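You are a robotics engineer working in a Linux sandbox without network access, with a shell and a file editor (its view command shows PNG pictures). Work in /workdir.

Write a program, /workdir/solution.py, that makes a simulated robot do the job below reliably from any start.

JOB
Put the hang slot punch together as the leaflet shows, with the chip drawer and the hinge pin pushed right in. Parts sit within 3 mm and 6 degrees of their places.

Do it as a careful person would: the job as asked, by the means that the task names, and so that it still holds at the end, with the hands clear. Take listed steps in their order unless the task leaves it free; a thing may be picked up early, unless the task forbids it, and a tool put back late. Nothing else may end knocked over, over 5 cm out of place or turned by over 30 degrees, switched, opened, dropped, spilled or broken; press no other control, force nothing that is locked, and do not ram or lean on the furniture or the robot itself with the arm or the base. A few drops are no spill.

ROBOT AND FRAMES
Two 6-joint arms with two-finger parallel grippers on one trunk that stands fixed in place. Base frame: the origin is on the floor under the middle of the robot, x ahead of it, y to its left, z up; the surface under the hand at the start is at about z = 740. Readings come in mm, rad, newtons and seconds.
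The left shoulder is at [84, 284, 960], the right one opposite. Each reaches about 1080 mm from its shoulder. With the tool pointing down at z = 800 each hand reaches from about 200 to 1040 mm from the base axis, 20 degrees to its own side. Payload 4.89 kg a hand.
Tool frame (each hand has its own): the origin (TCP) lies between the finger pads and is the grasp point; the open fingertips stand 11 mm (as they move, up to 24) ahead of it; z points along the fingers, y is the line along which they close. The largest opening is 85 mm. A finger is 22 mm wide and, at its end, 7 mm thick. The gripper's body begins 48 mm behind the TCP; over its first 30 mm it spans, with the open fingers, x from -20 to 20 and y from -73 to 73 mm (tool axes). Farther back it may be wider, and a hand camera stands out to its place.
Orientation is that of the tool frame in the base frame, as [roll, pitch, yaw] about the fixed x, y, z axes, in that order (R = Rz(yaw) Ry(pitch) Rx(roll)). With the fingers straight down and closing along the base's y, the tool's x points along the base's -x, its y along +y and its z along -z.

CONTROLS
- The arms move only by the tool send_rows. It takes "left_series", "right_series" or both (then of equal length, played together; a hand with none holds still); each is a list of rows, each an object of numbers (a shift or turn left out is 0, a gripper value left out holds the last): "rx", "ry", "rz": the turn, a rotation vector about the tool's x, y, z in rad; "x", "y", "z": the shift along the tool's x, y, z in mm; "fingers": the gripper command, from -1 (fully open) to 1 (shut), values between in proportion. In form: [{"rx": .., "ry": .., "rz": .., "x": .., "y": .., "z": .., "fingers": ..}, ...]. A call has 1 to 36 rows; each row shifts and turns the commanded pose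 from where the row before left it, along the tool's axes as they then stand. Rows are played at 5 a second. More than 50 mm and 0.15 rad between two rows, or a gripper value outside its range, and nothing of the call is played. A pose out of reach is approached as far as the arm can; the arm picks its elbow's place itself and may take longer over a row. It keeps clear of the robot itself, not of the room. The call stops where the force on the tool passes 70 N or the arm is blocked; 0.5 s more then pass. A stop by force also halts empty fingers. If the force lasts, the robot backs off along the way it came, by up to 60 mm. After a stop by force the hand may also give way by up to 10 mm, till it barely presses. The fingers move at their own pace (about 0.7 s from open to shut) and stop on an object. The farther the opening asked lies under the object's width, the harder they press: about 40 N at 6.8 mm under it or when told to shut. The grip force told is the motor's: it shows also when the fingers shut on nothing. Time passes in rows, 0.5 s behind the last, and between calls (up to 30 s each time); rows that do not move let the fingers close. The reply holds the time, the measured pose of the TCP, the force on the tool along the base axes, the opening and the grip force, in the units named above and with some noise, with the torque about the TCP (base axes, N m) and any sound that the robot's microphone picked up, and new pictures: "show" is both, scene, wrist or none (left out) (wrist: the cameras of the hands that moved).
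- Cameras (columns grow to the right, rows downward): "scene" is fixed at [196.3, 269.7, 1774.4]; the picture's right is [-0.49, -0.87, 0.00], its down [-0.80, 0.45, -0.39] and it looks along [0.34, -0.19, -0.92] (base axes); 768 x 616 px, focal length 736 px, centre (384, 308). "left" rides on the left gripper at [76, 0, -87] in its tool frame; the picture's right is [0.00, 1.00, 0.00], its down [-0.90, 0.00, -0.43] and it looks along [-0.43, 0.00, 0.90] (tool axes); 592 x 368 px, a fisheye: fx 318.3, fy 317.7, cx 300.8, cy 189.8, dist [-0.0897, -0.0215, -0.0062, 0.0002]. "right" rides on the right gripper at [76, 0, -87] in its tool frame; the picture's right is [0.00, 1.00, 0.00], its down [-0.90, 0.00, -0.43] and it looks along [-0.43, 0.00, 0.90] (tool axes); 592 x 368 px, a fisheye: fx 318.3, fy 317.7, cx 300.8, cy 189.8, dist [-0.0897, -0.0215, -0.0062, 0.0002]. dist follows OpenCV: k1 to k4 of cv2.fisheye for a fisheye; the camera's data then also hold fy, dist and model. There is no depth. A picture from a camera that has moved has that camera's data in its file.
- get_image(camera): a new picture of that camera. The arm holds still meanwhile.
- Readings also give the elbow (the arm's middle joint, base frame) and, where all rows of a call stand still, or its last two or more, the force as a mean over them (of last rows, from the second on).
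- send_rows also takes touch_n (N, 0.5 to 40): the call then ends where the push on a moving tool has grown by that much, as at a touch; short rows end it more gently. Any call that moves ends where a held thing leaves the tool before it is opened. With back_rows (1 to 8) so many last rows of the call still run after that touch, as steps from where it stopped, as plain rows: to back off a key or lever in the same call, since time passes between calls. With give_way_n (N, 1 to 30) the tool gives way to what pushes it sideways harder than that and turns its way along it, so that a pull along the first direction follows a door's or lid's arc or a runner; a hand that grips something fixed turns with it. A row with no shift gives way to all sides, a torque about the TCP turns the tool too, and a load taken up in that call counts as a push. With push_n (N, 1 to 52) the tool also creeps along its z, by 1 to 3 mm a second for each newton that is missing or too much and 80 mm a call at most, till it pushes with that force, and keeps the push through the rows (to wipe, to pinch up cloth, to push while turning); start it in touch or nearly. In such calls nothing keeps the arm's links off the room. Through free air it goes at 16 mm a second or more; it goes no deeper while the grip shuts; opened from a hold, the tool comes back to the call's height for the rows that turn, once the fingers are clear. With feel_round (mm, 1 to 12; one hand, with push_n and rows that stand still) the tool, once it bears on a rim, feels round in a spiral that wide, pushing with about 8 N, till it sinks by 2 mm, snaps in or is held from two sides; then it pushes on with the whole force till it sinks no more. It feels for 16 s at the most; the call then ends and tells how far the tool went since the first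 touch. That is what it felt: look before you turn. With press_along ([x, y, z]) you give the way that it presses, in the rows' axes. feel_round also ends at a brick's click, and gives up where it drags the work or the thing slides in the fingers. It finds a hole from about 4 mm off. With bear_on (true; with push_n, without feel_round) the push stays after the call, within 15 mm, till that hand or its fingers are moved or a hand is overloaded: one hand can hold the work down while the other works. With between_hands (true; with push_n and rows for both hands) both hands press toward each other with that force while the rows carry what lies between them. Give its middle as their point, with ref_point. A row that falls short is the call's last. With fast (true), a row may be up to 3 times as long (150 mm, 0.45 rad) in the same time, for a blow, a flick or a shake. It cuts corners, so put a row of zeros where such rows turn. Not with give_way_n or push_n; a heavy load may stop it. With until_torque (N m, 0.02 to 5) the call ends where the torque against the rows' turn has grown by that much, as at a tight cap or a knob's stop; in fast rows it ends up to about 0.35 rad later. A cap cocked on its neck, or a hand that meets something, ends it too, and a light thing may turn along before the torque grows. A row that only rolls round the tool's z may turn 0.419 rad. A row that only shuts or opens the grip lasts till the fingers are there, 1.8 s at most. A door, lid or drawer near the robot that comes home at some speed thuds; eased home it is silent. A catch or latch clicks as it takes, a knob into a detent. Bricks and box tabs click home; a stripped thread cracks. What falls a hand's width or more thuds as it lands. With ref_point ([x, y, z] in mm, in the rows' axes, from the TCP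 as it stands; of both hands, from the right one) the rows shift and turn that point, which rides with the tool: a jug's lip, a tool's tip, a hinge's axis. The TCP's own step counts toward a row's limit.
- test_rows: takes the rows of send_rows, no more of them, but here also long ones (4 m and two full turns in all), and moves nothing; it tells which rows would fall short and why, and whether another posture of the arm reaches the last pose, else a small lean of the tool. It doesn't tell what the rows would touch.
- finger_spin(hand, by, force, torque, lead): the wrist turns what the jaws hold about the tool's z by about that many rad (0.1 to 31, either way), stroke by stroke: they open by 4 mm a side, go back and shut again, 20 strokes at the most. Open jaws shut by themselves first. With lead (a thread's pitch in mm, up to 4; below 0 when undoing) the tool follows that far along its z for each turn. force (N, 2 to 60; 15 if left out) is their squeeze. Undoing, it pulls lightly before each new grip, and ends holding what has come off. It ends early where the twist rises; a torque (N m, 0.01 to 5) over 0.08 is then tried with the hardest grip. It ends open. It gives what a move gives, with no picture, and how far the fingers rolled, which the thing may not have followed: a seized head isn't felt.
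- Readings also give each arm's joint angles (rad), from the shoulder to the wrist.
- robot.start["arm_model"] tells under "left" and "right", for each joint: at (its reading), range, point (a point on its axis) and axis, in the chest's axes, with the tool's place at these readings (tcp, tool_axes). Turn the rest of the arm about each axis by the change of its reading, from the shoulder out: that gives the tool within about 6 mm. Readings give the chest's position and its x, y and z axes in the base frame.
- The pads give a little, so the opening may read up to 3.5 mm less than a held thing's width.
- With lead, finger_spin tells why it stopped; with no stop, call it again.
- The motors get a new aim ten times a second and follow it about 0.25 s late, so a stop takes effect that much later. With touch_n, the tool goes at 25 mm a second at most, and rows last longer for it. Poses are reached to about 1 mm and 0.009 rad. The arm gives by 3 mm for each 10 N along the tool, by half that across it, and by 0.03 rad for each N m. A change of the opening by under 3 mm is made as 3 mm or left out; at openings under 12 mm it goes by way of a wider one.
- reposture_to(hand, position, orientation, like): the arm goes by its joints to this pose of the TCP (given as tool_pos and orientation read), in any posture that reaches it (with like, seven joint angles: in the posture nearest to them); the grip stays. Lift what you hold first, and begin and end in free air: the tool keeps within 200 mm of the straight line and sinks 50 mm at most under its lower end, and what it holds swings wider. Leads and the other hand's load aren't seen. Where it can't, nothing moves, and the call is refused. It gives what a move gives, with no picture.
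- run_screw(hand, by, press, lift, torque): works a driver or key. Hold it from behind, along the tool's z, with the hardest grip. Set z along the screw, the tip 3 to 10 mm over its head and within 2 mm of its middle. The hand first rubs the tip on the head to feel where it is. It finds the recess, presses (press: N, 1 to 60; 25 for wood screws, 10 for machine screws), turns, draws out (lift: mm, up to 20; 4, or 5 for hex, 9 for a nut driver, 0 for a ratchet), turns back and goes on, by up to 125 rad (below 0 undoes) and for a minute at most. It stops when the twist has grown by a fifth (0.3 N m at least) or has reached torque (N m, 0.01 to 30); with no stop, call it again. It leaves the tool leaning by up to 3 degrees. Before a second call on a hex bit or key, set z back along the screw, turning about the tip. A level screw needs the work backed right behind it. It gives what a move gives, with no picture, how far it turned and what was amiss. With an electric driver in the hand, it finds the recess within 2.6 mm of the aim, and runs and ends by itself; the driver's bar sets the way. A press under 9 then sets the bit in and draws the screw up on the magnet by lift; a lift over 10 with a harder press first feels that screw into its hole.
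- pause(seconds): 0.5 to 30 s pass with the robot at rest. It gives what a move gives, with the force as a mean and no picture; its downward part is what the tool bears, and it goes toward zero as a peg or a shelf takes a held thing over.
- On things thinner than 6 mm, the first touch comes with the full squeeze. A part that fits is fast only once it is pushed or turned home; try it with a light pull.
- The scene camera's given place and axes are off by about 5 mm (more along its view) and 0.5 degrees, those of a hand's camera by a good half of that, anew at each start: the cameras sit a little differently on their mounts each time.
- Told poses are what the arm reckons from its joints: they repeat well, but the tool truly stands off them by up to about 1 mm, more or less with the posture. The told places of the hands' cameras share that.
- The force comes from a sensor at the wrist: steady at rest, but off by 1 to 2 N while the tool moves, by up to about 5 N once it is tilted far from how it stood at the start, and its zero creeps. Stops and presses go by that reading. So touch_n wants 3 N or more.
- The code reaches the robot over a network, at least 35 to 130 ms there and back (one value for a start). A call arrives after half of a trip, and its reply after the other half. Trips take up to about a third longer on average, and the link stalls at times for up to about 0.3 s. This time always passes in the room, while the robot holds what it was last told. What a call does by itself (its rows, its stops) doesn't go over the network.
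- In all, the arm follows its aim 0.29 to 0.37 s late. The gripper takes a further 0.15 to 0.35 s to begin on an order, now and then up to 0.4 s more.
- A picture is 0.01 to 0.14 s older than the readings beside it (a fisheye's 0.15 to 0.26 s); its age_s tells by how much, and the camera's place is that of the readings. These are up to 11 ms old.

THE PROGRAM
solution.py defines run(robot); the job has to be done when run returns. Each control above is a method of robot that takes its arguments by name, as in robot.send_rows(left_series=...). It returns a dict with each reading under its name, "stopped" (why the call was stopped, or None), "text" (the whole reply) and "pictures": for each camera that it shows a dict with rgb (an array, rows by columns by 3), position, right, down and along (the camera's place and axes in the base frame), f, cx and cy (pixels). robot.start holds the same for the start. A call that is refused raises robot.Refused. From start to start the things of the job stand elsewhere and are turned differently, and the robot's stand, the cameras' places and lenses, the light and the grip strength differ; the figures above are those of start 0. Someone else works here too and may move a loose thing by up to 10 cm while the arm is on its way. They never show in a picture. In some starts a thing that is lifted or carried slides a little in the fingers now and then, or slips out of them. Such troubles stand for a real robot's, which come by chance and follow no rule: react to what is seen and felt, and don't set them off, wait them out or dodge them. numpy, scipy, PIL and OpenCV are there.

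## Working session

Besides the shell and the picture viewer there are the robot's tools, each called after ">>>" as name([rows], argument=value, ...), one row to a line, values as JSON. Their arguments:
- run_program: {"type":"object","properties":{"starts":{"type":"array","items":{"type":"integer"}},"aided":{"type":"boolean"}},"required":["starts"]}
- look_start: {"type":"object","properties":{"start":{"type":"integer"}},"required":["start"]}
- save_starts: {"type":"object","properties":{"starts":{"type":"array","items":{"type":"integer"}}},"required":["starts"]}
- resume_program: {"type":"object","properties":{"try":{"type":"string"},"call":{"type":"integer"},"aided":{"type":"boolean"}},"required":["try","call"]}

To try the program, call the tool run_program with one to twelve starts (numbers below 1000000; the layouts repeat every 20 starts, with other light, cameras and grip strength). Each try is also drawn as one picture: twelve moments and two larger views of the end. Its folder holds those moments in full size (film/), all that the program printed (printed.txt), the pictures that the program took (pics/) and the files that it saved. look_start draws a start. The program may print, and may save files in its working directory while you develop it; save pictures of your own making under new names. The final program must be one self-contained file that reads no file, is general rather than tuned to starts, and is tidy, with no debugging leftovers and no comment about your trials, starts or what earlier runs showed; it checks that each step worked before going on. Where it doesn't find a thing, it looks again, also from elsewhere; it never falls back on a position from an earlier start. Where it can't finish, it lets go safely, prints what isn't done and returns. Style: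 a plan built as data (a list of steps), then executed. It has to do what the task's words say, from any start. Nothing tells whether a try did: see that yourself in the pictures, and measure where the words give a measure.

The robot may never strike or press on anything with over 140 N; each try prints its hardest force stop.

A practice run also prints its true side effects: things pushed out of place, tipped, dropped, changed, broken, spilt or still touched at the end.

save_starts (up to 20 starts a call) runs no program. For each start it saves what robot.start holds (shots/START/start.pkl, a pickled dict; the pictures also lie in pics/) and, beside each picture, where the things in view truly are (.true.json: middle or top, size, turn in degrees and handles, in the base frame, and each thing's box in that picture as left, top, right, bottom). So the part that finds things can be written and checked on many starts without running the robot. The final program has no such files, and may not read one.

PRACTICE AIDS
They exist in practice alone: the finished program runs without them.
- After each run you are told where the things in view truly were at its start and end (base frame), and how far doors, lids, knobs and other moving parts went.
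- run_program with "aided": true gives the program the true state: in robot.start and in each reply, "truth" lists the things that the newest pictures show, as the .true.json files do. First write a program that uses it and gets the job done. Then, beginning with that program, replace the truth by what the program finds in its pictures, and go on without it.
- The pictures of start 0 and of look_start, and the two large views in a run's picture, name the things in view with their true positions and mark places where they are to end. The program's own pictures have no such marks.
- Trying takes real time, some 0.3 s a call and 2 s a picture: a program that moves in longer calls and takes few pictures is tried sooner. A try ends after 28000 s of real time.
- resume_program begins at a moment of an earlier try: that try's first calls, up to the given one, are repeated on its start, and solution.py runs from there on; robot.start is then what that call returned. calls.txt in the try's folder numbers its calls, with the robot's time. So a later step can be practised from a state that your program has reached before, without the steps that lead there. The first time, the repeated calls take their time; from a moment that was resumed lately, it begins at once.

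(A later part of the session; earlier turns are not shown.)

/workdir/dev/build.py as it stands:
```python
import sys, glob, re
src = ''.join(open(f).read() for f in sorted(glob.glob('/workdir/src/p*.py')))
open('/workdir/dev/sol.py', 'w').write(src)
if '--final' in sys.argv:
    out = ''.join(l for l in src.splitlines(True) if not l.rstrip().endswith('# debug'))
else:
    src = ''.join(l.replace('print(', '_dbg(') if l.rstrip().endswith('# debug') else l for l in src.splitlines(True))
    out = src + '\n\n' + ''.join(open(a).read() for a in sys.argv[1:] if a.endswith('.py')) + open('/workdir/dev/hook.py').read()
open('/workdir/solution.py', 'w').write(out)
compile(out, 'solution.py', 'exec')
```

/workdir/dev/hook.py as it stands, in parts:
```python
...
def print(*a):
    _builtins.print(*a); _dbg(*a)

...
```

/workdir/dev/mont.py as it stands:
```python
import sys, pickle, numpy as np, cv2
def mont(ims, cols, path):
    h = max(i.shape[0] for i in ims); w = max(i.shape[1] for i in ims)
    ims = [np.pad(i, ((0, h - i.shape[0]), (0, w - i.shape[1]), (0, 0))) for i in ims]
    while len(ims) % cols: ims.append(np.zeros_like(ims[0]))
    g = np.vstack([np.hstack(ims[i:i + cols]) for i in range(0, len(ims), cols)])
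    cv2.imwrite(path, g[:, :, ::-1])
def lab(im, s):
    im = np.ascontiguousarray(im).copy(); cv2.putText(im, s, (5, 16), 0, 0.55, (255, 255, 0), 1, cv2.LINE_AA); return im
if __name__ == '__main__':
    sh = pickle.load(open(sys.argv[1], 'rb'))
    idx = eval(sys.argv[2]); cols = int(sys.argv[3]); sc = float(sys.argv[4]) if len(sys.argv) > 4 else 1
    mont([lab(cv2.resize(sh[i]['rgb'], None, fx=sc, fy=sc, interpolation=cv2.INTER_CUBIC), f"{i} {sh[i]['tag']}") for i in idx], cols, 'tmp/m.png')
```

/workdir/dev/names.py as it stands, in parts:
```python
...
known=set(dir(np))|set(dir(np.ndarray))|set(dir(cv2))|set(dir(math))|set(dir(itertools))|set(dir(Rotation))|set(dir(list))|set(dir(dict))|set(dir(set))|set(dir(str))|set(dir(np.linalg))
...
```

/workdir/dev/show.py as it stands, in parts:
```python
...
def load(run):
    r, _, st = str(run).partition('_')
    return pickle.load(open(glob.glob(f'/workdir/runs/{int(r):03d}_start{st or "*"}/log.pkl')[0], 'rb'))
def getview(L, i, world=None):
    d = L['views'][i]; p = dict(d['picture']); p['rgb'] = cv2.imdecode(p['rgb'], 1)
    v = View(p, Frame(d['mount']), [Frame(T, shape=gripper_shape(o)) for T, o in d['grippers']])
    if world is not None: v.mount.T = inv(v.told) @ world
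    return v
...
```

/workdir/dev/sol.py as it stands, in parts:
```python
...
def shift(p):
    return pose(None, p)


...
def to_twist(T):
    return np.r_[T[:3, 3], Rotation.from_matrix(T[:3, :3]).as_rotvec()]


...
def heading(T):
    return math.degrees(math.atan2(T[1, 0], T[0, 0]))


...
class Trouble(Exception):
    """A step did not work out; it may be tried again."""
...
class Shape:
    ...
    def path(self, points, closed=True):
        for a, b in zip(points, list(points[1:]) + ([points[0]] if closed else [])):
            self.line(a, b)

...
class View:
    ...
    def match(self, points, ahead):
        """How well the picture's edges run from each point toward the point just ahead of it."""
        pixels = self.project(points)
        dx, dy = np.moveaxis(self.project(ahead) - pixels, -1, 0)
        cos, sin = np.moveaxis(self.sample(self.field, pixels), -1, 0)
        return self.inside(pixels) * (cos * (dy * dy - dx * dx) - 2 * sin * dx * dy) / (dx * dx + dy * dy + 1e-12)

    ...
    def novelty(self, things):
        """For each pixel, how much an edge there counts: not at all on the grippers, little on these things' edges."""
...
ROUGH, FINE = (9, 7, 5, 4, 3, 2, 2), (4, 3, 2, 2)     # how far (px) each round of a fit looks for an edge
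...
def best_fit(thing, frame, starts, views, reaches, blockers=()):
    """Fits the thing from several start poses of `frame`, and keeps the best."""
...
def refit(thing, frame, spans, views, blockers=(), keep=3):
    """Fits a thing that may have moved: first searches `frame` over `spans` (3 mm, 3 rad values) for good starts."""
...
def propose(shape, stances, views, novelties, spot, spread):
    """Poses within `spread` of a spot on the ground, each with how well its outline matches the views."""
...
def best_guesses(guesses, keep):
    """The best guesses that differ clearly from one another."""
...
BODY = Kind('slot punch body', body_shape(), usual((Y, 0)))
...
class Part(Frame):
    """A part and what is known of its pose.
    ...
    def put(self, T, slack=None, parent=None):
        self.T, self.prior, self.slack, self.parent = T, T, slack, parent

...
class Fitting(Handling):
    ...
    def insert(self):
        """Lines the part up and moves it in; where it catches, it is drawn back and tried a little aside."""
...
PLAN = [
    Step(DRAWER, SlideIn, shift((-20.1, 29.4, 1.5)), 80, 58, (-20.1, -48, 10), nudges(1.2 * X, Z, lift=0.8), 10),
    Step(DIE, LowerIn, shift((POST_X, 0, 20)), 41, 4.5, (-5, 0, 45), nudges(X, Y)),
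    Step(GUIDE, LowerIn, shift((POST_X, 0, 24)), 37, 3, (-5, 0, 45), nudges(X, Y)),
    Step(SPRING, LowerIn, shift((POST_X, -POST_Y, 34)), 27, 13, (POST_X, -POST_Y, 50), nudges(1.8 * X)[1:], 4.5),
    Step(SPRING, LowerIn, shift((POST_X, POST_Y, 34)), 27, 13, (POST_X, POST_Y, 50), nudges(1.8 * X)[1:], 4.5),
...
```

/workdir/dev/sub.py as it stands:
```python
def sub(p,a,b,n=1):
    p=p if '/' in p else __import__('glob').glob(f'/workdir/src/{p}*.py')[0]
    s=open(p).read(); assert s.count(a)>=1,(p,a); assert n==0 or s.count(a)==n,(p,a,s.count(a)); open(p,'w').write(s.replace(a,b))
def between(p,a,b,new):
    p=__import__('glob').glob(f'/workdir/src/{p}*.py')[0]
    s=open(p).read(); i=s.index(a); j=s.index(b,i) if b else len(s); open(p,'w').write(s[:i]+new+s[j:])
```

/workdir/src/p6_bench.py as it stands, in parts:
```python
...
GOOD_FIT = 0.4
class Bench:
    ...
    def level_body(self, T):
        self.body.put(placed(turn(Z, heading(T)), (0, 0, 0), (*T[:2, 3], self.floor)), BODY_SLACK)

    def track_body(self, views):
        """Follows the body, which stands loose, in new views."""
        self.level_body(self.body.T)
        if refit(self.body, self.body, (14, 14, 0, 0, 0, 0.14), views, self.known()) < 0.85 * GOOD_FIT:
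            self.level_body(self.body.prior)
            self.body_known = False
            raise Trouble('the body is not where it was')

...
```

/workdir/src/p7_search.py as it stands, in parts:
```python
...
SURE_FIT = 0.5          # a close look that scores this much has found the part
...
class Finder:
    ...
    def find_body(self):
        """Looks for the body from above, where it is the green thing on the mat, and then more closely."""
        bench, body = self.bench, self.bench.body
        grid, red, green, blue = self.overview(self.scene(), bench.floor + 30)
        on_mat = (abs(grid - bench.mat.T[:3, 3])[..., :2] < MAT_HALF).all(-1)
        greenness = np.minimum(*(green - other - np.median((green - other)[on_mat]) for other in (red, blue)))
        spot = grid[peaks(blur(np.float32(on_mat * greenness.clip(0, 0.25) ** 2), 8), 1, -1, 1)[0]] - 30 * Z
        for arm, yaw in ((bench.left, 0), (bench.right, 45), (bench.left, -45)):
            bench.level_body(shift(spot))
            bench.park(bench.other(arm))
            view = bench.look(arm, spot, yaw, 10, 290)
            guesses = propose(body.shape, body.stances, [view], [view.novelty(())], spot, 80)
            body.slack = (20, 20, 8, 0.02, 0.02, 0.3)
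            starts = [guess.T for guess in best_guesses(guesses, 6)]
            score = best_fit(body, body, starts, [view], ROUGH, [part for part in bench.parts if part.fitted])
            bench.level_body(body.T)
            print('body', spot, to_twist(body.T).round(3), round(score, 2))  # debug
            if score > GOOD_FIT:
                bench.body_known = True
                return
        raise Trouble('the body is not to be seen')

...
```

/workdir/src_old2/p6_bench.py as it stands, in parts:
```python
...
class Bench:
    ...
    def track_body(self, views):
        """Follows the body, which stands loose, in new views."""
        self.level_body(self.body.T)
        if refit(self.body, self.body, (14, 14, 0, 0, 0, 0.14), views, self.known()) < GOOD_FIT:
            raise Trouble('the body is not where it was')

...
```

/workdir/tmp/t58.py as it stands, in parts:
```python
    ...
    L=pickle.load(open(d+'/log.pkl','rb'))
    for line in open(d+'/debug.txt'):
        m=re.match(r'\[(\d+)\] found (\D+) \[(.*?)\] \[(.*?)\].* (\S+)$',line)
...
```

```bash
cd /workdir; export OMP_NUM_THREADS=1 OPENBLAS_NUM_THREADS=1; python3 dev/build.py; cat > tmp/t80.py <<'E'
import sys; sys.path.insert(0,'/workdir/dev')
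from show import *
L=load('20_160')
body=Part(BODY); parts=[]
for st in PLAN[:6]:
    p=Part(st.kind); p.put(st.seat,None,body); parts.append(p)
for i,d in enumerate(L['views']):
    if d['call'] in (311,315,319,324,328):
        for bl in ([],parts):
            view=getview(L,i); spot=np.array([608.,134,746])
            body.put(shift(spot),(20,20,8,.02,.02,.3))
            g=propose(body.shape, body.stances, [view], [view.novelty(())], spot, 80)
            sc=best_fit(body, body, [x.T for x in best_guesses(g,6)], [view], ROUGH, bl)
            print(d['call'],len(bl),round(sc,2),to_twist(body.T).round(2))
E
python3 tmp/t80.py
```

```text
311 0 0.38 [562.58 116.12 745.59  -0.04  -0.01   0.35]
311 6 0.43 [563.23 115.96 744.84  -0.03  -0.02   0.36]
315 0 0.36 [561.99 117.39 742.51   0.01  -0.1    0.38]
315 6 0.37 [567.64 113.33 750.2    0.04  -0.07  -1.17]
319 0 0.22 [561.78 123.3  740.78  -0.01  -0.04  -2.78]
319 6 0.23 [562.21 123.5  741.58  -0.03  -0.05  -2.78]
324 0 0.4 [562.6  116.28 744.98  -0.03  -0.01   0.36]
324 6 0.42 [562.81 116.14 744.77  -0.03  -0.     0.37]
328 0 0.41 [562.28 117.05 744.17   0.    -0.04   0.4 ]
328 6 0.45 [562.59 116.48 743.11  -0.01  -0.04   0.39]
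```

```bash
cd /workdir; export OMP_NUM_THREADS=1 OPENBLAS_NUM_THREADS=1; cat > tmp/t80.py <<'E'
import sys,time; sys.path.insert(0,'/workdir/dev')
from show import *
L=load('20_160')
body=Part(BODY); parts=[]
for st in PLAN[:6]:
    p=Part(st.kind); p.put(st.seat,None,body); parts.append(p)
for i,d in enumerate(L['views']):
    if d['call'] in (311,315,319,324,328):
            bl=parts; t0=time.time()
            view=getview(L,i); spot=np.array([608.,134,746])
            body.put(shift(spot),(20,20,8,.02,.02,.3))
            g=propose(body.shape, body.stances, [view], [view.novelty(())], spot, 80)
            res=[]
            for x in best_guesses(g,6):
                body.put(x.T,(20,20,8,.01,.01,.3)); view.shake.T=view.shake.prior
                sc=refit(body,body,(8,8,4,0,0,.12),[view],bl)
                res.append((round(sc,2),round(float(x.score),2),body.T[:3,3].round(1).tolist(),round(heading(body.T))))
            print(d['call'],round(time.time()-t0,1),*res,sep='\n   ')
E
python3 tmp/t80.py; python3 dev/show.py 20_160 | grep -E "call (311|315|319)"
```

```text
311
   1.3
   (np.float64(0.46), 0.3, [570.0, 119.4, 745.9], -155)
   (np.float64(0.86), 0.28, [564.2, 116.6, 746.2], 24)
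   (np.float64(0.26), 0.21, [585.5, 135.5, 741.3], -145)
   (np.float64(0.36), 0.21, [563.9, 121.9, 750.0], 115)
   (np.float64(0.36), 0.2, [565.5, 110.3, 745.6], 30)
   (np.float64(0.37), 0.15, [567.6, 94.0, 741.5], 114)
315
   1.1
   (np.float64(0.77), 0.25, [563.2, 117.0, 746.5], 24)
   (np.float64(0.41), 0.23, [567.3, 118.9, 751.1], -156)
   (np.float64(0.25), 0.19, [567.4, 126.4, 746.2], -146)
   (np.float64(0.3), 0.17, [565.8, 113.6, 751.9], -69)
   (np.float64(0.3), 0.17, [569.3, 117.3, 747.5], -161)
   (np.float64(0.37), 0.16, [564.7, 114.7, 745.9], 27)
319
   1.1
   (np.float64(0.31), 0.28, [568.8, 121.1, 746.3], -158)
   (np.float64(0.35), 0.25, [555.1, 101.2, 740.4], 114)
   (np.float64(0.77), 0.22, [564.1, 115.8, 745.3], 24)
   (np.float64(0.28), 0.19, [564.7, 106.2, 741.3], 118)
   (np.float64(0.2), 0.18, [582.8, 126.4, 746.1], 37)
   (np.float64(0.26), 0.17, [558.5, 93.0, 742.6], -68)
324
   1.1
   (np.float64(0.38), 0.31, [569.4, 119.5, 746.0], -154)
   (np.float64(0.86), 0.27, [563.8, 116.8, 745.9], 24)
   (np.float64(0.25), 0.22, [570.3, 126.5, 742.5], -147)
   (np.float64(0.36), 0.2, [563.4, 122.0, 751.3], 114)
   (np.float64(0.39), 0.19, [568.1, 118.8, 749.8], -157)
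   (np.float64(0.31), 0.19, [563.9, 108.7, 742.6], 32)
328
   1.1
   (np.float64(0.76), 0.25, [563.2, 117.2, 746.5], 24)
   (np.float64(0.31), 0.22, [568.2, 118.9, 748.1], -158)
   (np.float64(0.31), 0.17, [566.1, 113.8, 752.6], -68)
   (np.float64(0.27), 0.17, [568.7, 117.8, 744.9], -161)
   (np.float64(0.3), 0.16, [564.4, 112.9, 744.6], 30)
   (np.float64(0.24), 0.13, [633.8, 122.2, 741.2], 175)
f484 [73] ['body'] call 311 0.38 
f485 [74] ['body'] call 315 0.36 
f486 [75] ['body'] call 319 0.22 
```

```bash
cd /workdir; export OMP_NUM_THREADS=1 OPENBLAS_NUM_THREADS=1; python3 - <<'E'
import sys; sys.path.insert(0,'dev')
from sub import *
between('p7',"            guesses = propose(body.shape, body.stances","        raise Trouble('the body is not to be seen')",
'''            guesses = best_guesses(propose(body.shape, body.stances, [view], [view.novelty(())], spot, 80), 6)
            for guess in guesses:
                body.put(guess.T, (20, 20, 8, 0.02, 0.02, 0.3))
                guess.score, guess.T = refit(body, body, (8, 8, 4, 0, 0, 0.12), [view], inside), body.T
            best = max(guesses, key=lambda guess: guess.score)
            bench.level_body(best.T)
            print('body', spot, to_twist(body.T).round(3), [round(g.score, 2) for g in guesses])  # debug
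            if best.score > SURE_FIT:
                bench.body_known = True
                return
''')
sub('p7','''        bench, body = self.bench, self.bench.body
        grid, red, green''','''        bench, body, inside = self.bench, self.bench.body, [part for part in self.bench.parts if part.fitted]
        grid, red, green''')
E
python3 dev/build.py; cat > tmp/t81.py <<'E'
import sys,time,re; sys.path.insert(0,'/workdir/dev')
from show import *
import glob
for d in sorted(glob.glob('/workdir/runs/020*')+glob.glob('/workdir/runs/019*')):
    L=pickle.load(open(d+'/log.pkl','rb'))
    l=[x for x in open(d+'/debug.txt') if re.match(r'\[\d+\] body',x)][0]
    spot=np.array(re.search(r'body \[([^\]]*)\]',l).group(1).split(),float)
    body=Part(BODY); view=getview(L,1)
    g=best_guesses(propose(body.shape, body.stances, [view], [view.novelty(())], spot, 80),6)
    for x in g:
        body.put(x.T,(20,20,8,.02,.02,.3)); x.score,x.T=refit(body,body,(8,8,4,0,0,.12),[view],[]),body.T
    print(d[-8:],l.split()[-1],[(round(float(x.score),2),round(heading(x.T))) for x in sorted(g,key=lambda x:-x.score)][:4])
E
python3 tmp/t81.py
```

```text
start136 0.77 [(0.89, 0), (0.48, 180), (0.48, -180), (0.34, 84)]
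start144 0.82 [(0.92, 0), (0.55, 179), (0.48, -180), (0.46, 180)]
start145 0.78 [(0.87, 0), (0.51, 179), (0.48, 179), (0.41, 179)]
start146 0.81 [(0.82, 1), (0.53, -179), (0.38, -179), (0.32, 91)]
start147 0.82 [(0.89, 0), (0.53, 180), (0.51, -90), (0.46, 90)]
start148 0.79 [(0.85, 0), (0.34, 180), (0.32, 99), (0.32, -91)]
start149 0.82 [(0.85, 1), (0.46, -180), (0.37, 89), (0.37, 91)]
start150 0.79 [(0.81, 0), (0.42, -178), (0.36, -89), (0.34, -170)]
start151 0.79 [(0.91, 0), (0.51, 180), (0.49, 180), (0.44, -90)]
start152 0.78 [(0.82, 0), (0.43, -174), (0.43, 180), (0.39, -174)]
start153 0.78 [(0.87, 0), (0.47, 6), (0.44, -180), (0.3, 90)]
start156 0.76 [(0.87, 0), (0.44, 179), (0.44, 179), (0.43, 90)]
start160 0.81 [(0.83, 0), (0.54, 180), (0.53, -179), (0.48, 180)]
start161 0.73 [(0.81, 0), (0.49, -180), (0.42, -180), (0.32, 20)]
start162 0.75 [(0.85, 0), (0.49, 180), (0.49, 180), (0.31, -35)]
start163 0.75 [(0.9, 0), (0.51, -180), (0.46, -177), (0.44, -90)]
start164 0.78 [(0.86, 0), (0.44, 179), (0.41, 178), (0.35, 91)]
start165 0.82 [(0.86, 0), (0.47, 9), (0.43, -131), (0.34, -89)]
start166 0.75 [(0.81, 0), (0.49, -180), (0.43, -180), (0.42, -180)]
start167 0.79 [(0.89, 0), (0.5, 179), (0.4, 90), (0.4, -179)]
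start168 0.72 [(0.86, 0), (0.49, 180), (0.34, 90), (0.31, -90)]
start169 0.82 [(0.88, 0), (0.55, -180), (0.4, -90), (0.34, -170)]
start170 0.87 [(0.86, 0), (0.49, 179), (0.48, 179), (0.42, 90)]
start171 0.73 [(0.87, 0), (0.5, -9), (0.48, 180), (0.42, 180)]
```

```bash
cd /workdir; export OMP_NUM_THREADS=1 OPENBLAS_NUM_THREADS=1; cat > tmp/t82.py <<'E'
import sys,time,re; sys.path.insert(0,'/workdir/dev')
import glob,pickle,numpy as np
S=[]
for d in sorted(glob.glob('/workdir/runs/020*')+glob.glob('/workdir/runs/019*')+glob.glob('/workdir/runs/017*')):
    L=pickle.load(open(d+'/log.pkl','rb'))
    for f in L['fits']:
        if len(f['things'])==1 and f['things'][0][0]=='slot punch body' and len(f['views'])==2:
            S.append((round(float(f['things'][0][3]),2),d[-12:],L['views'][f['views'][0][0]]['call']))
S.sort(); print(len(S),S[:14]); print(np.percentile([s[0] for s in S],[1,5,25,50]))
E
python3 tmp/t82.py
```

```text
692 [(0.26, '020_start160', 298), (0.52, '017_start133', 432), (0.52, '017_start134', 416), (0.52, '020_start160', 384), (0.54, '017_start134', 448), (0.57, '017_start140', 376), (0.57, '019_start148', 368), (0.58, '020_start160', 420), (0.59, '017_start135', 332), (0.59, '017_start143', 311), (0.59, '020_start160', 158), (0.6, '017_start134', 441), (0.6, '017_start135', 343), (0.6, '019_start144', 240)]
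[0.5791 0.63   0.67   0.7   ]
```

```bash
cd /workdir; export OMP_NUM_THREADS=1 OPENBLAS_NUM_THREADS=1; python3 - <<'E'
import sys; sys.path.insert(0,'dev')
from sub import *
sub('p7',"            if best.score > SURE_FIT:\n","            if best.score > 1.2 * SURE_FIT:\n")
sub('p6',"views, self.known()) < 0.85 * GOOD_FIT:","views, self.known()) < GOOD_FIT:")
E
python3 dev/build.py; python3 dev/names.py; cat dev/fake.py | head -50; cat tmp/fs.sh
```

```text
undefined set()
attrs never set {'uniform', 'normal', 'get_image', 'Refused', 'send_rows', 'equations', 'default_rng', 'stride_tricks', 'test_rows', 'sliding_window_view'}
unused set() attrs unread set()
long lines []
"""kinematic dry run: beliefs are the truth. usage: fake.py SEED(0 = as laid out) starts..."""
import sys, time, pickle, builtins; sys.path[:0] = ['/workdir/dev', '/workdir/tmp']
import sol
from data import *
from t17 import true_pose
VERBOSE = '-v' in sys.argv
if not VERBOSE:
    sol.print = lambda *a: builtins.print('   ', *a) if (isinstance(a[0], str) and (':' in a[0] or a[0].startswith(('set down', 'Not')))) or (a[0] == '   grasp cost' and a[1] > 60) else 0
S = {}
class Fake:
    class Refused(Exception): pass
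    def __init__(self, n):
        self.start = pickle.load(open(f'/workdir/shots/{n}/start.pkl', 'rb')); self.r = dict(self.start); self.t = 0; self.n = 0; self.pics = 0
        self.arms = {s: Arm(self, self.r, s) for s in ('left', 'right')}; self.worst = {}
    def get_image(self, camera):
        self.pics += 1; S['last'] = self.arms[camera].tool if camera != 'scene' else LEVEL
        return dict(pictures={camera: self.start['pictures'][camera]})
    def bad(self, a, j, T):
        piv = a.chain(j)[0]; w = piv[4]; h = apply(T, gripper_shape(85).skin)
        return norm((w - piv[0])[:2]) < max(145, 150 + 0.22 * (1200 - w[2])) or (w[2] < 1040 and ((h[:, 0] < 150) & (abs(h[:, 1]) < 170)).any())
    def test_rows(self, **kw):
        (key, rows), = kw.items(); s = key[:-7]; a = self.arms[s]; T = a.tool; q = np.array(self.r[s + '_joint angles'])[a.moving]; S['tests'] += 1
        assert 1 <= len(rows) <= 36
        for row in rows:
            T = T @ from_twist([row.get(k, 0) for k in ('x', 'y', 'z', 'rx', 'ry', 'rz')]); q = a.solve(T, q)
            if q is None or self.bad(a, q, T): return dict(text='would fall short')
        return dict(text='every row is in reach')
    def send_rows(self, touch_n=None, **kw):
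        (key, rows), = kw.items(); s = key[:-7]; a = self.arms[s]; T = a.tool; self.n += 1
        q = np.array(self.r[s + '_joint angles']); b = S['bench']; w = self.r[s + '_grip_width']
        pushing = s == 'right' and S.get('press') and w < 1
        for row in rows:
            v = [row.get(k, 0) for k in ('x', 'y', 'z', 'rx', 'ry', 'rz')]
            assert norm(v[:3]) <= 50 and norm(v[3:]) <= 0.15, v
            T = T @ from_twist(v); self.t += max(0.2, norm(v[:3]) / 25 if touch_n else 0)
            j = a.solve(T, q[a.moving])
            assert j is not None and a.within(j, 0), ('reach', s, T, j)
            q[a.moving] = j
            if self.bad(a, j, T): self.worst[S['step'], s, 'SELF'] = (T[:3, 3].round().tolist(), self.n)
            if 'fingers' in row:
                w = 42.5 * (1 - row['fingers']); h = S.get('h')
                if w < 1 and h is not None and h.grasp is not None: w = h.grasp.hold.width - 1
            if b.body.T is not None:
                held = [p for p in b.parts if p.T is not None and p.parent is not None and p.parent.parent is b.arms[s == 'right'].hand]
                skin = apply(T, gripper_shape(round(w)).skin)
                things = {getattr(t, 'name', 'mat'): t for t in b.known() if t not in held}; things['room'] = b.room; things['other hand'] = b.arms[s != 'right'].gripper
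                for name, t in things.items():
                    d = t.distances(skin).min()
                    for p in held:
                        if norm(v[:3]) > 6: d = min(d, t.distances(apply(T @ p.parent.T @ p.T, p.shape.corners)).min() + 1)
cat $1 | grep -v -E "'pin', 'left', '(other hand|slot punch lever)'. .(8|9|10|11)|^  calls|grasp cost|set down|no grasp .* grip_cost" | awk '/^START/{delete s} !s[$0]++' | tr '\n' '|' | sed 's/  */ /g; s/START/\nSTART/g' | grep -v -E '^START [0-9]+\|$' | cut -c1-420; echo
```

```bash
cd /workdir; export OMP_NUM_THREADS=1 OPENBLAS_NUM_THREADS=1; cp -r src src_old7; (python3 dev/fake.py 0 0 1 2 3 4 5 6 7 8 9 > tmp/fa.txt 2>&1 &  python3 dev/fake.py 0 10 11 12 13 14 15 16 17 18 19 > tmp/fb.txt 2>&1; wait); bash tmp/fs.sh tmp/fa.txt; bash tmp/fs.sh tmp/fb.txt; tail -3 tmp/fa.txt
```

```text
START 11| ('spring', 'left', 'guide block') (-3.6, 118)|

  calls 189 pics 79 tests 57 time 518 cpu 8 grasp 0.5
START 9
  calls 189 pics 79 tests 59 time 522 cpu 8 grasp 0.4
```

```bash
cd /workdir; export OMP_NUM_THREADS=1 OPENBLAS_NUM_THREADS=1; python3 dev/fake.py 0 11 -v 2>&1 | cut -c1-170 | sed -n 1,60p | grep -E "==|pick|cost|set down|guide"; sed -n 50,120p dev/fake.py
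```

```text
== looking round
== chip drawer
   grasp cost 4.8
pick right [ 453.5 -109.   772.4] [-0.01  0.1   0.  ] 4 (0, -82.3, 9) 41.8 moved [-0.  0.  0.] [0.8 0.8 0.8]
== die plate
   grasp cost 0.0
pick left [444. 154. 772.] [0. 0. 0.] 0 (-13, 0, 2) 77 moved [0. 0. 0.] [0.8 0.8 0.8]
== guide block
found guide block [558. 154. 757.] [0. 0. 1.] 0 [1. 1.] 0.8
   grasp cost 0.0
pick left [558.  154.  772.9] [0. 0. 0.] 0 (-9, 0, 5) 77 moved [0. 0. 0.] [0.8 0.8 0.8]
  inspect guide block 0.8 [1. 1.] [0. 0. 0.] [0.8 0.8] [574. -16. 746.   0.   0.   0.]
== return spring
   grasp cost 0.0
pick left [441.   55.  774.9] [0. 0. 0.] -3 (0, 0, 9) 31.6 moved [-0. -0.  0.] [0.8 0.8 0.8]
== return spring
   grasp cost 99.0
pick left [532.  383.1 764.1] [ 0.94 -0.    0.  ] -90 (0, 0, 9) 31.6 moved [ 0. -0.  0.] [0.8 0.8 0.8]
                        if norm(v[:3]) > 6: d = min(d, t.distances(apply(T @ p.parent.T @ p.T, p.shape.corners)).min() + 1)
                    if d < (12 if norm(v[:3]) > 13 and abs(v[2]) < 0.9 * norm(v[:3]) else -1.2) and not (touch_n in (26, 7) or pushing) and not (w < 1 and t is S['h'].part):
                        k = (S['step'], s, name); self.worst[k] = min(self.worst.get(k, (99,)), (round(float(d), 1), self.n))
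                piv = a.chain(j)[0]; d = (b.room.distances(piv[2:]) - LINK_RADII).min()
                if d < -8: k = (S['step'], s, 'links-room'); self.worst[k] = min(self.worst.get(k, (99,)), (round(float(d), 1), self.n))
                o = self.arms['left' if s == 'right' else 'right']; op = o.chain(np.array(self.r[o.name + '_joint angles'])[o.moving])[0]
                seg = lambda P, t: np.vstack([np.linspace(u, v, 6) for u, v in zip(P[2:], list(P[3:]) + [t[:3, 3] - 120 * t[:3, 2]])])
                d = norm(seg(piv, T)[:, None] - seg(op, o.tool)[None], axis=2).min()
                if d < 125: k = (S['step'], s, 'links-links'); self.worst[k] = min(self.worst.get(k, (999,)), (round(float(d), 1), self.n))
        self.t += 0.6
        self.r[s + '_wrist_force'] = [0, -1.6 * max(0, T[1, 3] - S['h'].pusher(0)[1, 3]) if pushing else 0, 0]
        if '-c' in sys.argv: builtins.print('      call', self.n, s, len(rows), T[:3, 3].round(), np.round(lean_and_yaw(T)[0], 2), round(lean_and_yaw(T)[1]), round(w), touch_n)
        self.r.update({s + '_tool_pos': T[:3, 3].tolist(), s + '_orientation': Rotation.from_matrix(T[:3, :3]).as_euler('xyz').tolist(),
                       s + '_joint angles': q.tolist(), s + '_grip_width': w, 'stopped': None})
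        return dict(self.r)
def ok(things, views, *a, **k):
    for t in things: t.score, t.scores = 0.8, np.full(len(views), 0.8)
    return 0.8
sol.fit = ok; sol.refit = lambda t, f, s, views, *a, **k: ok([t], views)
class V:
    def __init__(s, *a): s.shake = Frame(np.eye(4)); s.world = S['last'] @ CAMERA_IN_TOOL
sol.View = V
_bi = Bench.__init__
def bi(self, *a): _bi(self, *a); S['bench'] = self
Bench.__init__ = bi
Finder.place_mat = lambda s, p: setattr(s.bench.mat, 'T', shift(S['mat']))
def find_body(s):
    b = s.bench
    for a in b.arms: b.park(a)
    b.level_body(shift(S['mat'] + (42, 0, 0))); b.look(b.left, b.body.T[:3, 3], 0, 10, 290); b.body_known = True
Finder.find_body = find_body
Finder.fit_mat = lambda s, v: 0
def assign(s, parts, views):
    for p in parts:
        if p not in S['true']:
            t = next(t for t in S['T'] if t['name'] == p.name); S['T'].remove(t); S['true'][p] = true_pose(t)[0]
        p.lay(S['true'][p])
Finder.assign = assign
def rest(b, p, T):
    """drop the part straight down onto whatever is there"""
    pts = np.vstack([p.shape.points, p.shape.corners])
    T = shift((b.floor + 100 - T[2, 3]) * Z) @ T
    for _ in range(300):
        d = min(t.distances(apply(T, pts)).min() for t in (b.room, *b.known(but=p)))
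        if d < 0.1: break
        T = shift(-max(d, 0.1) * Z) @ T
    return T
def best_pose(s, part, views, spot):
    b = s.bench
    if part.T is not None: S['true'][part] = shift(max(0, b.floor - apply(part.world, part.shape.corners)[:, 2].min() if abs(part.centre - S['mat'])[0] < 130 and abs(part.centre - S['mat'])[1] < 350 else 0) * Z) @ part.world
    if S['rng'] is not None and part not in S['moved']:
        S['moved'].add(part); r = S['rng']
        for _ in range(200):
            st = part.kind.stances[r.integers(len(part.kind.stances))] if S['tumble'] else None
            T0 = S['true'][part]; a = r.uniform(0, 6.28); c = apply(T0, part.shape.centre)
            R = turn(Z, r.uniform(-180, 180)) @ st.pose if st else turn(Z, r.uniform(-20, 20)) @ T0
            if st is None and part.kind in (HEAD, DIE, GUIDE, LEVER, PIN): R = turn(Z, heading(R)) @ part.kind.stances[0].pose
            T = rest(b, part, placed(R, part.shape.centre, c + 65 * np.array([np.cos(a), np.sin(a), 0])))
            if apply(T, part.shape.corners)[:, 2].min() < b.floor + 0.5 and b.room.distances(apply(T, part.shape.corners)).min() > -0.5: break
        S['true'][part] = T
        if VERBOSE: builtins.print('MOVED', part.name, apply(T, part.shape.centre).round(), T[2, :3].round(2))
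    part.lay(S['true'][part]); part.scores = np.ones(2)
    return 0.8
def on_track(s, places):
    s.part.put(places[0][0], None, s.bench.body); s.part.scores = np.ones(2); return Guess(0.8, s.part.world)
Search.on_track = on_track
Finder.best_pose = best_pose; Finder.check_neighbours = lambda *a: 0
def spots(s, part): yield apply(S['true'][part], part.shape.centre) if part.T is None else part.centre
Finder.spots = spots; Finder.taken = lambda *a: False
_lose = Part.lose
def lose(s, near):
```

>>> run_program(starts=[172,173,174,175,176,177,178,179,180,181,182,183], aided=true)

```text
start 172: the program ran to its end; ended at 707 s after 389 calls; force stops 0; side effects: none; picture: runs/021_start172/film.png
truly, at the start (base frame, mm): chip drawer middle [344.0, -182.0, 754.0], turned -97.0 degrees; die plate middle [394.0, 254.0, 756.0], turned -90.0 degrees; guide block middle [508.0, 254.0, 757.0], turned -90.0 degrees; return spring middle [419.0, 162.0, 754.0], turned 27.0 degrees; return spring middle [375.0, 383.0, 754.0], turned -71.0 degrees; punch head middle [545.0, 411.0, 754.0], turned -47.0 degrees; slot punch lever middle [495.0, -184.0, 753.0], turned 75.0 degrees; hinge pin middle [500.0, -281.0, 751.0], turned -179.0 degrees; punch leaflet middle [800.0, 169.0, 873.0], turned -94.0 degrees; slot punch body middle [524.0, 84.0, 781.0], turned -90.0 degrees; grey work mat middle [482.0, 84.0, 755.0], turned -90.0 degrees
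truly, at the end (base frame, mm): chip drawer middle [504.0, 80.0, 756.0], turned -92.0 degrees; die plate middle [515.0, 92.0, 768.0], turned -91.0 degrees; guide block middle [519.0, 92.0, 775.0], turned -92.0 degrees; punch head middle [524.0, 92.0, 791.0], turned -92.0 degrees; slot punch lever middle [524.0, 92.0, 808.0], turned -92.0 degrees; hinge pin middle [570.0, 83.0, 806.0], turned -92.0 degrees
The punch is put together.
cpu 67 pictures 91

start 173: the program ran to its end; ended at 1008 s after 540 calls; force stops 1, the hardest at 86 N; side effects: none; picture: runs/021_start173/film.png
truly, at the start (base frame, mm): chip drawer middle [584.0, -304.0, 754.0], turned -6.0 degrees; die plate middle [444.0, 154.0, 756.0], turned -90.0 degrees; guide block middle [558.0, 154.0, 757.0], turned -90.0 degrees; return spring middle [650.0, 261.0, 754.0], turned -63.0 degrees; return spring middle [447.0, 213.0, 754.0], turned -101.0 degrees; punch head middle [543.0, 343.0, 754.0], turned -123.0 degrees; slot punch lever middle [412.0, -64.0, 753.0], turned 83.0 degrees; hinge pin middle [426.0, -421.0, 749.0], turned 169.0 degrees; slot punch body middle [574.0, -16.0, 781.0], turned -90.0 degrees; punch leaflet middle [823.0, -100.0, 873.0], turned -90.0 degrees; grey work mat middle [532.0, -16.0, 755.0], turned -90.0 degrees
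truly, at the end (base frame, mm): chip drawer middle [556.0, -22.0, 756.0], turned -91.0 degrees; die plate middle [567.0, -10.0, 768.0], turned -91.0 degrees; guide block middle [571.0, -10.0, 775.0], turned -91.0 degrees; return spring middle [580.0, 7.0, 788.0], turned -116.0 degrees; punch head middle [576.0, -10.0, 791.0], turned -91.0 degrees; slot punch lever middle [575.0, -10.0, 808.0], turned -91.0 degrees; hinge pin middle [621.0, -18.0, 806.0], turned -91.0 degrees
chip drawer: the right arm was stopped: stopped in row 24 (right hand): the force on the tool passed its limit at 86 N (the readings are from after the stop); the commanded pose is now the measured one
chip drawer: the right arm was stopped: stopped in row 22 (right hand): the held thing left the tool; the commanded pose is now the measured one
die plate: the left arm was stopped: stopped in row 5 (left hand): the held thing left the tool; the commanded pose is now the measured one
guide block: the left arm was stopped: stopped in row 6 (left hand): the held thing left the tool; the commanded pose is now the measured one
return spring: the left arm was stopped: stopped in row 14 (left hand): the held thing left the tool; the commanded pose is now the measured one
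The punch is put together.
cpu 139 pictures 122

start 174: the program ran to its end; ended at 678 s after 380 calls; force stops 0; side effects: none; picture: runs/021_start174/film.png
truly, at the start (base frame, mm): chip drawer middle [227.0, -140.0, 754.0], turned 142.0 degrees; die plate middle [294.0, 154.0, 756.0], turned -90.0 degrees; guide block middle [408.0, 154.0, 757.0], turned -90.0 degrees; return spring middle [385.0, 76.0, 754.0], turned 53.0 degrees; return spring middle [415.0, 336.0, 754.0], turned 66.0 degrees; punch head middle [480.0, 277.0, 754.0], turned -28.0 degrees; slot punch lever middle [506.0, -211.0, 753.0], turned 124.0 degrees; hinge pin middle [376.0, -232.0, 751.0], turned -16.0 degrees; punch leaflet middle [709.0, -87.0, 873.0], turned -84.0 degrees; slot punch body middle [424.0, -16.0, 781.0], turned -90.0 degrees; grey work mat middle [382.0, -16.0, 755.0], turned -90.0 degrees
truly, at the end (base frame, mm): chip drawer middle [406.0, -24.0, 756.0], turned -92.0 degrees; die plate middle [417.0, -12.0, 768.0], turned -92.0 degrees; guide block middle [421.0, -12.0, 775.0], turned -92.0 degrees; punch head middle [426.0, -12.0, 791.0], turned -92.0 degrees; slot punch lever middle [426.0, -12.0, 808.0], turned -92.0 degrees; hinge pin middle [472.0, -21.0, 806.0], turned -92.0 degrees; slot punch body middle [427.0, -12.0, 781.0], turned -92.0 degrees; punch leaflet middle [709.0, -87.0, 873.0], turned -84.0 degrees
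The punch is put together.
cpu 70 pictures 83

start 175: the program ran to its end; ended at 910 s after 469 calls; force stops 0; side effects: none; picture: runs/021_start175/film.png
truly, at the start (base frame, mm): chip drawer middle [309.0, -214.0, 754.0], turned -119.0 degrees; die plate middle [394.0, 204.0, 756.0], turned -90.0 degrees; guide block middle [508.0, 204.0, 757.0], turned -90.0 degrees; return spring middle [492.0, 328.0, 754.0], turned 47.0 degrees; return spring middle [446.0, 379.0, 754.0], turned 119.0 degrees; punch head middle [391.0, 76.0, 754.0], turned 9.0 degrees; slot punch lever middle [387.0, -332.0, 753.0], turned 94.0 degrees; hinge pin middle [497.0, -258.0, 751.0], turned 168.0 degrees; punch leaflet middle [812.0, -1.0, 873.0], turned -84.0 degrees; slot punch body middle [524.0, 34.0, 781.0], turned -90.0 degrees; grey work mat middle [482.0, 34.0, 755.0], turned -90.0 degrees
truly, at the end (base frame, mm): chip drawer middle [505.0, 29.0, 756.0], turned -90.0 degrees; die plate middle [515.0, 42.0, 768.0], turned -90.0 degrees; guide block middle [520.0, 42.0, 775.0], turned -90.0 degrees; punch head middle [525.0, 42.0, 791.0], turned -90.0 degrees; slot punch lever middle [524.0, 42.0, 808.0], turned -90.0 degrees; hinge pin middle [571.0, 34.0, 806.0], turned -90.0 degrees
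chip drawer: the right arm was stopped: stopped in row 36 (right hand): the held thing left the tool; the commanded pose is now the measured one
slot punch lever: the right arm was stopped: stopped in row 6 (right hand): the held thing left the tool; the commanded pose is now the measured one
slot punch lever: the right arm was stopped: stopped in row 7 (right hand): the held thing left the tool; the commanded pose is now the measured one
The punch is put together.
cpu 97 pictures 105

start 176: the program ran to its end; ended at 677 s after 370 calls; force stops 0; side effects: none; picture: runs/021_start176/film.png
truly, at the start (base frame, mm): chip drawer middle [493.0, -232.0, 754.0], turned -88.0 degrees; die plate middle [444.0, 154.0, 756.0], turned -90.0 degrees; guide block middle [558.0, 154.0, 757.0], turned -90.0 degrees; return spring middle [418.0, 210.0, 754.0], turned -1.0 degrees; return spring middle [660.0, 251.0, 754.0], turned 7.0 degrees; punch head middle [500.0, 401.0, 751.0], turned -142.0 degrees; slot punch lever middle [527.0, -128.0, 753.0], turned -112.0 degrees; hinge pin middle [452.0, -392.0, 751.0], turned -21.0 degrees; slot punch body middle [574.0, -16.0, 781.0], turned -90.0 degrees; grey work mat middle [532.0, -16.0, 755.0], turned -90.0 degrees; punch leaflet middle [860.0, 47.0, 873.0], turned -97.0 degrees
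truly, at the end (base frame, mm): chip drawer middle [556.0, -22.0, 756.0], turned -91.0 degrees; die plate middle [566.0, -10.0, 768.0], turned -90.0 degrees; guide block middle [570.0, -10.0, 775.0], turned -90.0 degrees; punch head middle [575.0, -9.0, 791.0], turned -90.0 degrees; slot punch lever middle [575.0, -9.0, 808.0], turned -90.0 degrees; hinge pin middle [621.0, -17.0, 806.0], turned -91.0 degrees
The punch is put together.
cpu 68 pictures 84

start 177: the program ran to its end; ended at 665 s after 354 calls; force stops 0; side effects: none; picture: runs/021_start177/film.png
truly, at the start (base frame, mm): chip drawer middle [383.0, -155.0, 754.0], turned 75.0 degrees; die plate middle [444.0, 304.0, 756.0], turned -90.0 degrees; guide block middle [558.0, 304.0, 757.0], turned -90.0 degrees; return spring middle [464.0, 193.0, 754.0], turned -117.0 degrees; return spring middle [384.0, 296.0, 754.0], turned 180.0 degrees; punch head middle [649.0, 441.0, 754.0], turned -65.0 degrees; slot punch lever middle [481.0, -273.0, 752.0], turned 85.0 degrees; hinge pin middle [522.0, -194.0, 751.0], turned -168.0 degrees; slot punch body middle [574.0, 134.0, 781.0], turned -90.0 degrees; grey work mat middle [532.0, 134.0, 755.0], turned -90.0 degrees; punch leaflet middle [870.0, 142.0, 873.0], turned -89.0 degrees
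truly, at the end (base frame, mm): chip drawer middle [556.0, 128.0, 756.0], turned -91.0 degrees; die plate middle [567.0, 141.0, 768.0], turned -91.0 degrees; guide block middle [571.0, 141.0, 775.0], turned -91.0 degrees; return spring middle [580.0, 158.0, 788.0], turned -111.0 degrees; punch head middle [576.0, 140.0, 791.0], turned -91.0 degrees; slot punch lever middle [576.0, 140.0, 808.0], turned -91.0 degrees; hinge pin middle [621.0, 133.0, 806.0], turned -91.0 degrees
The punch is put together.
cpu 65 pictures 81

start 178: the program ran to its end; ended at 791 s after 406 calls; force stops 0; side effects: none; picture: runs/021_start178/film.png
truly, at the start (base frame, mm): chip drawer middle [396.0, -199.0, 754.0], turned -17.0 degrees; die plate middle [444.0, 154.0, 756.0], turned -90.0 degrees; guide block middle [558.0, 154.0, 757.0], turned -90.0 degrees; return spring middle [499.0, 125.0, 754.0], turned 115.0 degrees; return spring middle [603.0, 136.0, 754.0], turned 22.0 degrees; punch head middle [624.0, 331.0, 754.0], turned -31.0 degrees; slot punch lever middle [512.0, -401.0, 753.0], turned 63.0 degrees; hinge pin middle [488.0, -291.0, 751.0], turned 17.0 degrees; slot punch body middle [574.0, -16.0, 781.0], turned -90.0 degrees; grey work mat middle [532.0, -16.0, 755.0], turned -90.0 degrees; punch leaflet middle [845.0, -48.0, 873.0], turned -91.0 degrees
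truly, at the end (base frame, mm): chip drawer middle [556.0, -19.0, 756.0], turned -91.0 degrees; die plate middle [567.0, -7.0, 768.0], turned -91.0 degrees; guide block middle [571.0, -7.0, 775.0], turned -91.0 degrees; punch head middle [576.0, -7.0, 791.0], turned -91.0 degrees; slot punch lever middle [576.0, -7.0, 808.0], turned -91.0 degrees; hinge pin middle [621.0, -15.0, 806.0], turned -91.0 degrees
chip drawer: the right arm was stopped: stopped in row 21 (right hand): the held thing left the tool; the commanded pose is now the measured one
The punch is put together.
cpu 98 pictures 94

start 179: the program ran to its end; ended at 691 s after 361 calls; force stops 0; side effects: none; picture: runs/021_start179/film.png
truly, at the start (base frame, mm): chip drawer middle [526.0, -185.0, 754.0], turned 108.0 degrees; die plate middle [344.0, 254.0, 756.0], turned -90.0 degrees; guide block middle [458.0, 254.0, 757.0], turned -90.0 degrees; return spring middle [510.0, 391.0, 754.0], turned 132.0 degrees; return spring middle [526.0, 431.0, 754.0], turned -136.0 degrees; punch head middle [327.0, 62.0, 754.0], turned -102.0 degrees; slot punch lever middle [320.0, -58.0, 753.0], turned 54.0 degrees; hinge pin middle [304.0, -309.0, 751.0], turned 3.0 degrees; punch leaflet middle [761.0, 64.0, 873.0], turned -91.0 degrees; slot punch body middle [474.0, 84.0, 781.0], turned -90.0 degrees; grey work mat middle [432.0, 84.0, 755.0], turned -90.0 degrees
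truly, at the end (base frame, mm): chip drawer middle [455.0, 76.0, 756.0], turned -91.0 degrees; die plate middle [466.0, 88.0, 768.0], turned -91.0 degrees; guide block middle [470.0, 88.0, 775.0], turned -91.0 degrees; punch head middle [475.0, 88.0, 791.0], turned -91.0 degrees; slot punch lever middle [475.0, 87.0, 808.0], turned -90.0 degrees; hinge pin middle [521.0, 80.0, 806.0], turned -90.0 degrees; slot punch body middle [476.0, 88.0, 781.0], turned -91.0 degrees
The punch is put together.
cpu 71 pictures 85

start 180: the program ran to its end; ended at 900 s after 462 calls; force stops 0; side effects: none; picture: runs/021_start180/film.png
truly, at the start (base frame, mm): chip drawer middle [408.0, -100.0, 754.0], turned 89.0 degrees; die plate middle [444.0, 254.0, 756.0], turned -90.0 degrees; guide block middle [558.0, 254.0, 757.0], turned -90.0 degrees; return spring middle [511.0, 394.0, 754.0], turned 81.0 degrees; return spring middle [643.0, 236.0, 754.0], turned -48.0 degrees; punch head middle [551.0, 519.0, 748.0], turned 13.0 degrees; slot punch lever middle [652.0, -14.0, 753.0], turned 109.0 degrees; hinge pin middle [408.0, -216.0, 751.0], turned -80.0 degrees; slot punch body middle [574.0, 84.0, 781.0], turned -90.0 degrees; grey work mat middle [532.0, 84.0, 755.0], turned -90.0 degrees; punch leaflet middle [857.0, 70.0, 873.0], turned -92.0 degrees
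truly, at the end (base frame, mm): chip drawer middle [558.0, 80.0, 756.0], turned -88.0 degrees; die plate middle [568.0, 93.0, 768.0], turned -88.0 degrees; guide block middle [572.0, 93.0, 775.0], turned -88.0 degrees; return spring middle [580.0, 110.0, 788.0], turned 61.0 degrees; punch head middle [577.0, 93.0, 791.0], turned -88.0 degrees; slot punch lever middle [576.0, 94.0, 808.0], turned -89.0 degrees; hinge pin middle [622.0, 87.0, 806.0], turned -88.0 degrees
return spring: the left arm was stopped: stopped in row 9 (left hand): the held thing left the tool; the commanded pose is now the measured one
hinge pin: the hinge pin does not sit in its place
The punch is put together.
cpu 105 pictures 101

start 181: the program ran to its end; ended at 715 s after 379 calls; force stops 0; side effects: none; picture: runs/021_start181/film.png
truly, at the start (base frame, mm): chip drawer middle [319.0, -259.0, 754.0], turned 151.0 degrees; die plate middle [394.0, 154.0, 756.0], turned -90.0 degrees; guide block middle [508.0, 154.0, 757.0], turned -90.0 degrees; return spring middle [348.0, 336.0, 754.0], turned 14.0 degrees; return spring middle [550.0, 311.0, 754.0], turned -172.0 degrees; punch head middle [574.0, 194.0, 754.0], turned -175.0 degrees; slot punch lever middle [374.0, 4.0, 753.0], turned 118.0 degrees; hinge pin middle [513.0, -337.0, 751.0], turned -106.0 degrees; slot punch body middle [524.0, -16.0, 781.0], turned -90.0 degrees; grey work mat middle [482.0, -16.0, 755.0], turned -90.0 degrees; punch leaflet middle [820.0, 39.0, 873.0], turned -84.0 degrees
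truly, at the end (base frame, mm): chip drawer middle [507.0, -22.0, 756.0], turned -90.0 degrees; die plate middle [517.0, -10.0, 768.0], turned -90.0 degrees; guide block middle [521.0, -10.0, 775.0], turned -90.0 degrees; punch head middle [526.0, -10.0, 791.0], turned -90.0 degrees; slot punch lever middle [526.0, -10.0, 808.0], turned -90.0 degrees; hinge pin middle [572.0, -17.0, 806.0], turned -90.0 degrees
The punch is put together.
cpu 74 pictures 86

start 182: the program ran to its end; ended at 651 s after 351 calls; force stops 0; side effects: none; picture: runs/021_start182/film.png
truly, at the start (base frame, mm): chip drawer middle [491.0, -131.0, 754.0], turned -8.0 degrees; die plate middle [344.0, 154.0, 756.0], turned -90.0 degrees; guide block middle [458.0, 154.0, 757.0], turned -90.0 degrees; return spring middle [284.0, 255.0, 754.0], turned -158.0 degrees; return spring middle [441.0, 84.0, 754.0], turned 32.0 degrees; punch head middle [393.0, 352.0, 754.0], turned -40.0 degrees; slot punch lever middle [325.0, 5.0, 753.0], turned 68.0 degrees; hinge pin middle [328.0, -135.0, 751.0], turned -53.0 degrees; punch leaflet middle [758.0, -101.0, 873.0], turned -79.0 degrees; slot punch body middle [474.0, -16.0, 781.0], turned -90.0 degrees; grey work mat middle [432.0, -16.0, 755.0], turned -90.0 degrees
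truly, at the end (base frame, mm): chip drawer middle [455.0, -25.0, 756.0], turned -91.0 degrees; die plate middle [466.0, -13.0, 768.0], turned -91.0 degrees; guide block middle [470.0, -13.0, 775.0], turned -91.0 degrees; return spring middle [479.0, 3.0, 788.0], turned -170.0 degrees; return spring middle [479.0, -30.0, 788.0], turned 33.0 degrees; punch head middle [475.0, -13.0, 791.0], turned -91.0 degrees; slot punch lever middle [475.0, -13.0, 808.0], turned -91.0 degrees; hinge pin middle [521.0, -21.0, 806.0], turned -91.0 degrees; slot punch body middle [476.0, -13.0, 781.0], turned -91.0 degrees
The punch is put together.
cpu 62 pictures 81

start 183: the program ran to its end; ended at 706 s after 363 calls; force stops 0; side effects: none; picture: runs/021_start183/film.png
truly, at the start (base frame, mm): chip drawer middle [482.0, -210.0, 754.0], turned -21.0 degrees; die plate middle [444.0, 154.0, 756.0], turned -90.0 degrees; guide block middle [558.0, 154.0, 757.0], turned -90.0 degrees; return spring middle [482.0, 369.0, 754.0], turned -132.0 degrees; return spring middle [369.0, 50.0, 754.0], turned -98.0 degrees; punch head middle [619.0, 79.0, 754.0], turned -19.0 degrees; slot punch lever middle [650.0, -131.0, 753.0], turned -39.0 degrees; hinge pin middle [549.0, -321.0, 751.0], turned -9.0 degrees; slot punch body middle [574.0, -16.0, 781.0], turned -90.0 degrees; grey work mat middle [532.0, -16.0, 755.0], turned -90.0 degrees; punch leaflet middle [847.0, 45.0, 873.0], turned -87.0 degrees
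truly, at the end (base frame, mm): chip drawer middle [555.0, -25.0, 756.0], turned -90.0 degrees; die plate middle [566.0, -13.0, 768.0], turned -90.0 degrees; guide block middle [570.0, -13.0, 775.0], turned -90.0 degrees; return spring middle [579.0, 6.0, 788.0], turned -140.0 degrees; punch head middle [575.0, -13.0, 791.0], turned -90.0 degrees; slot punch lever middle [575.0, -12.0, 808.0], turned -90.0 degrees; hinge pin middle [620.0, -19.0, 806.0], turned -90.0 degrees
The punch is put together.
cpu 72 pictures 83
```

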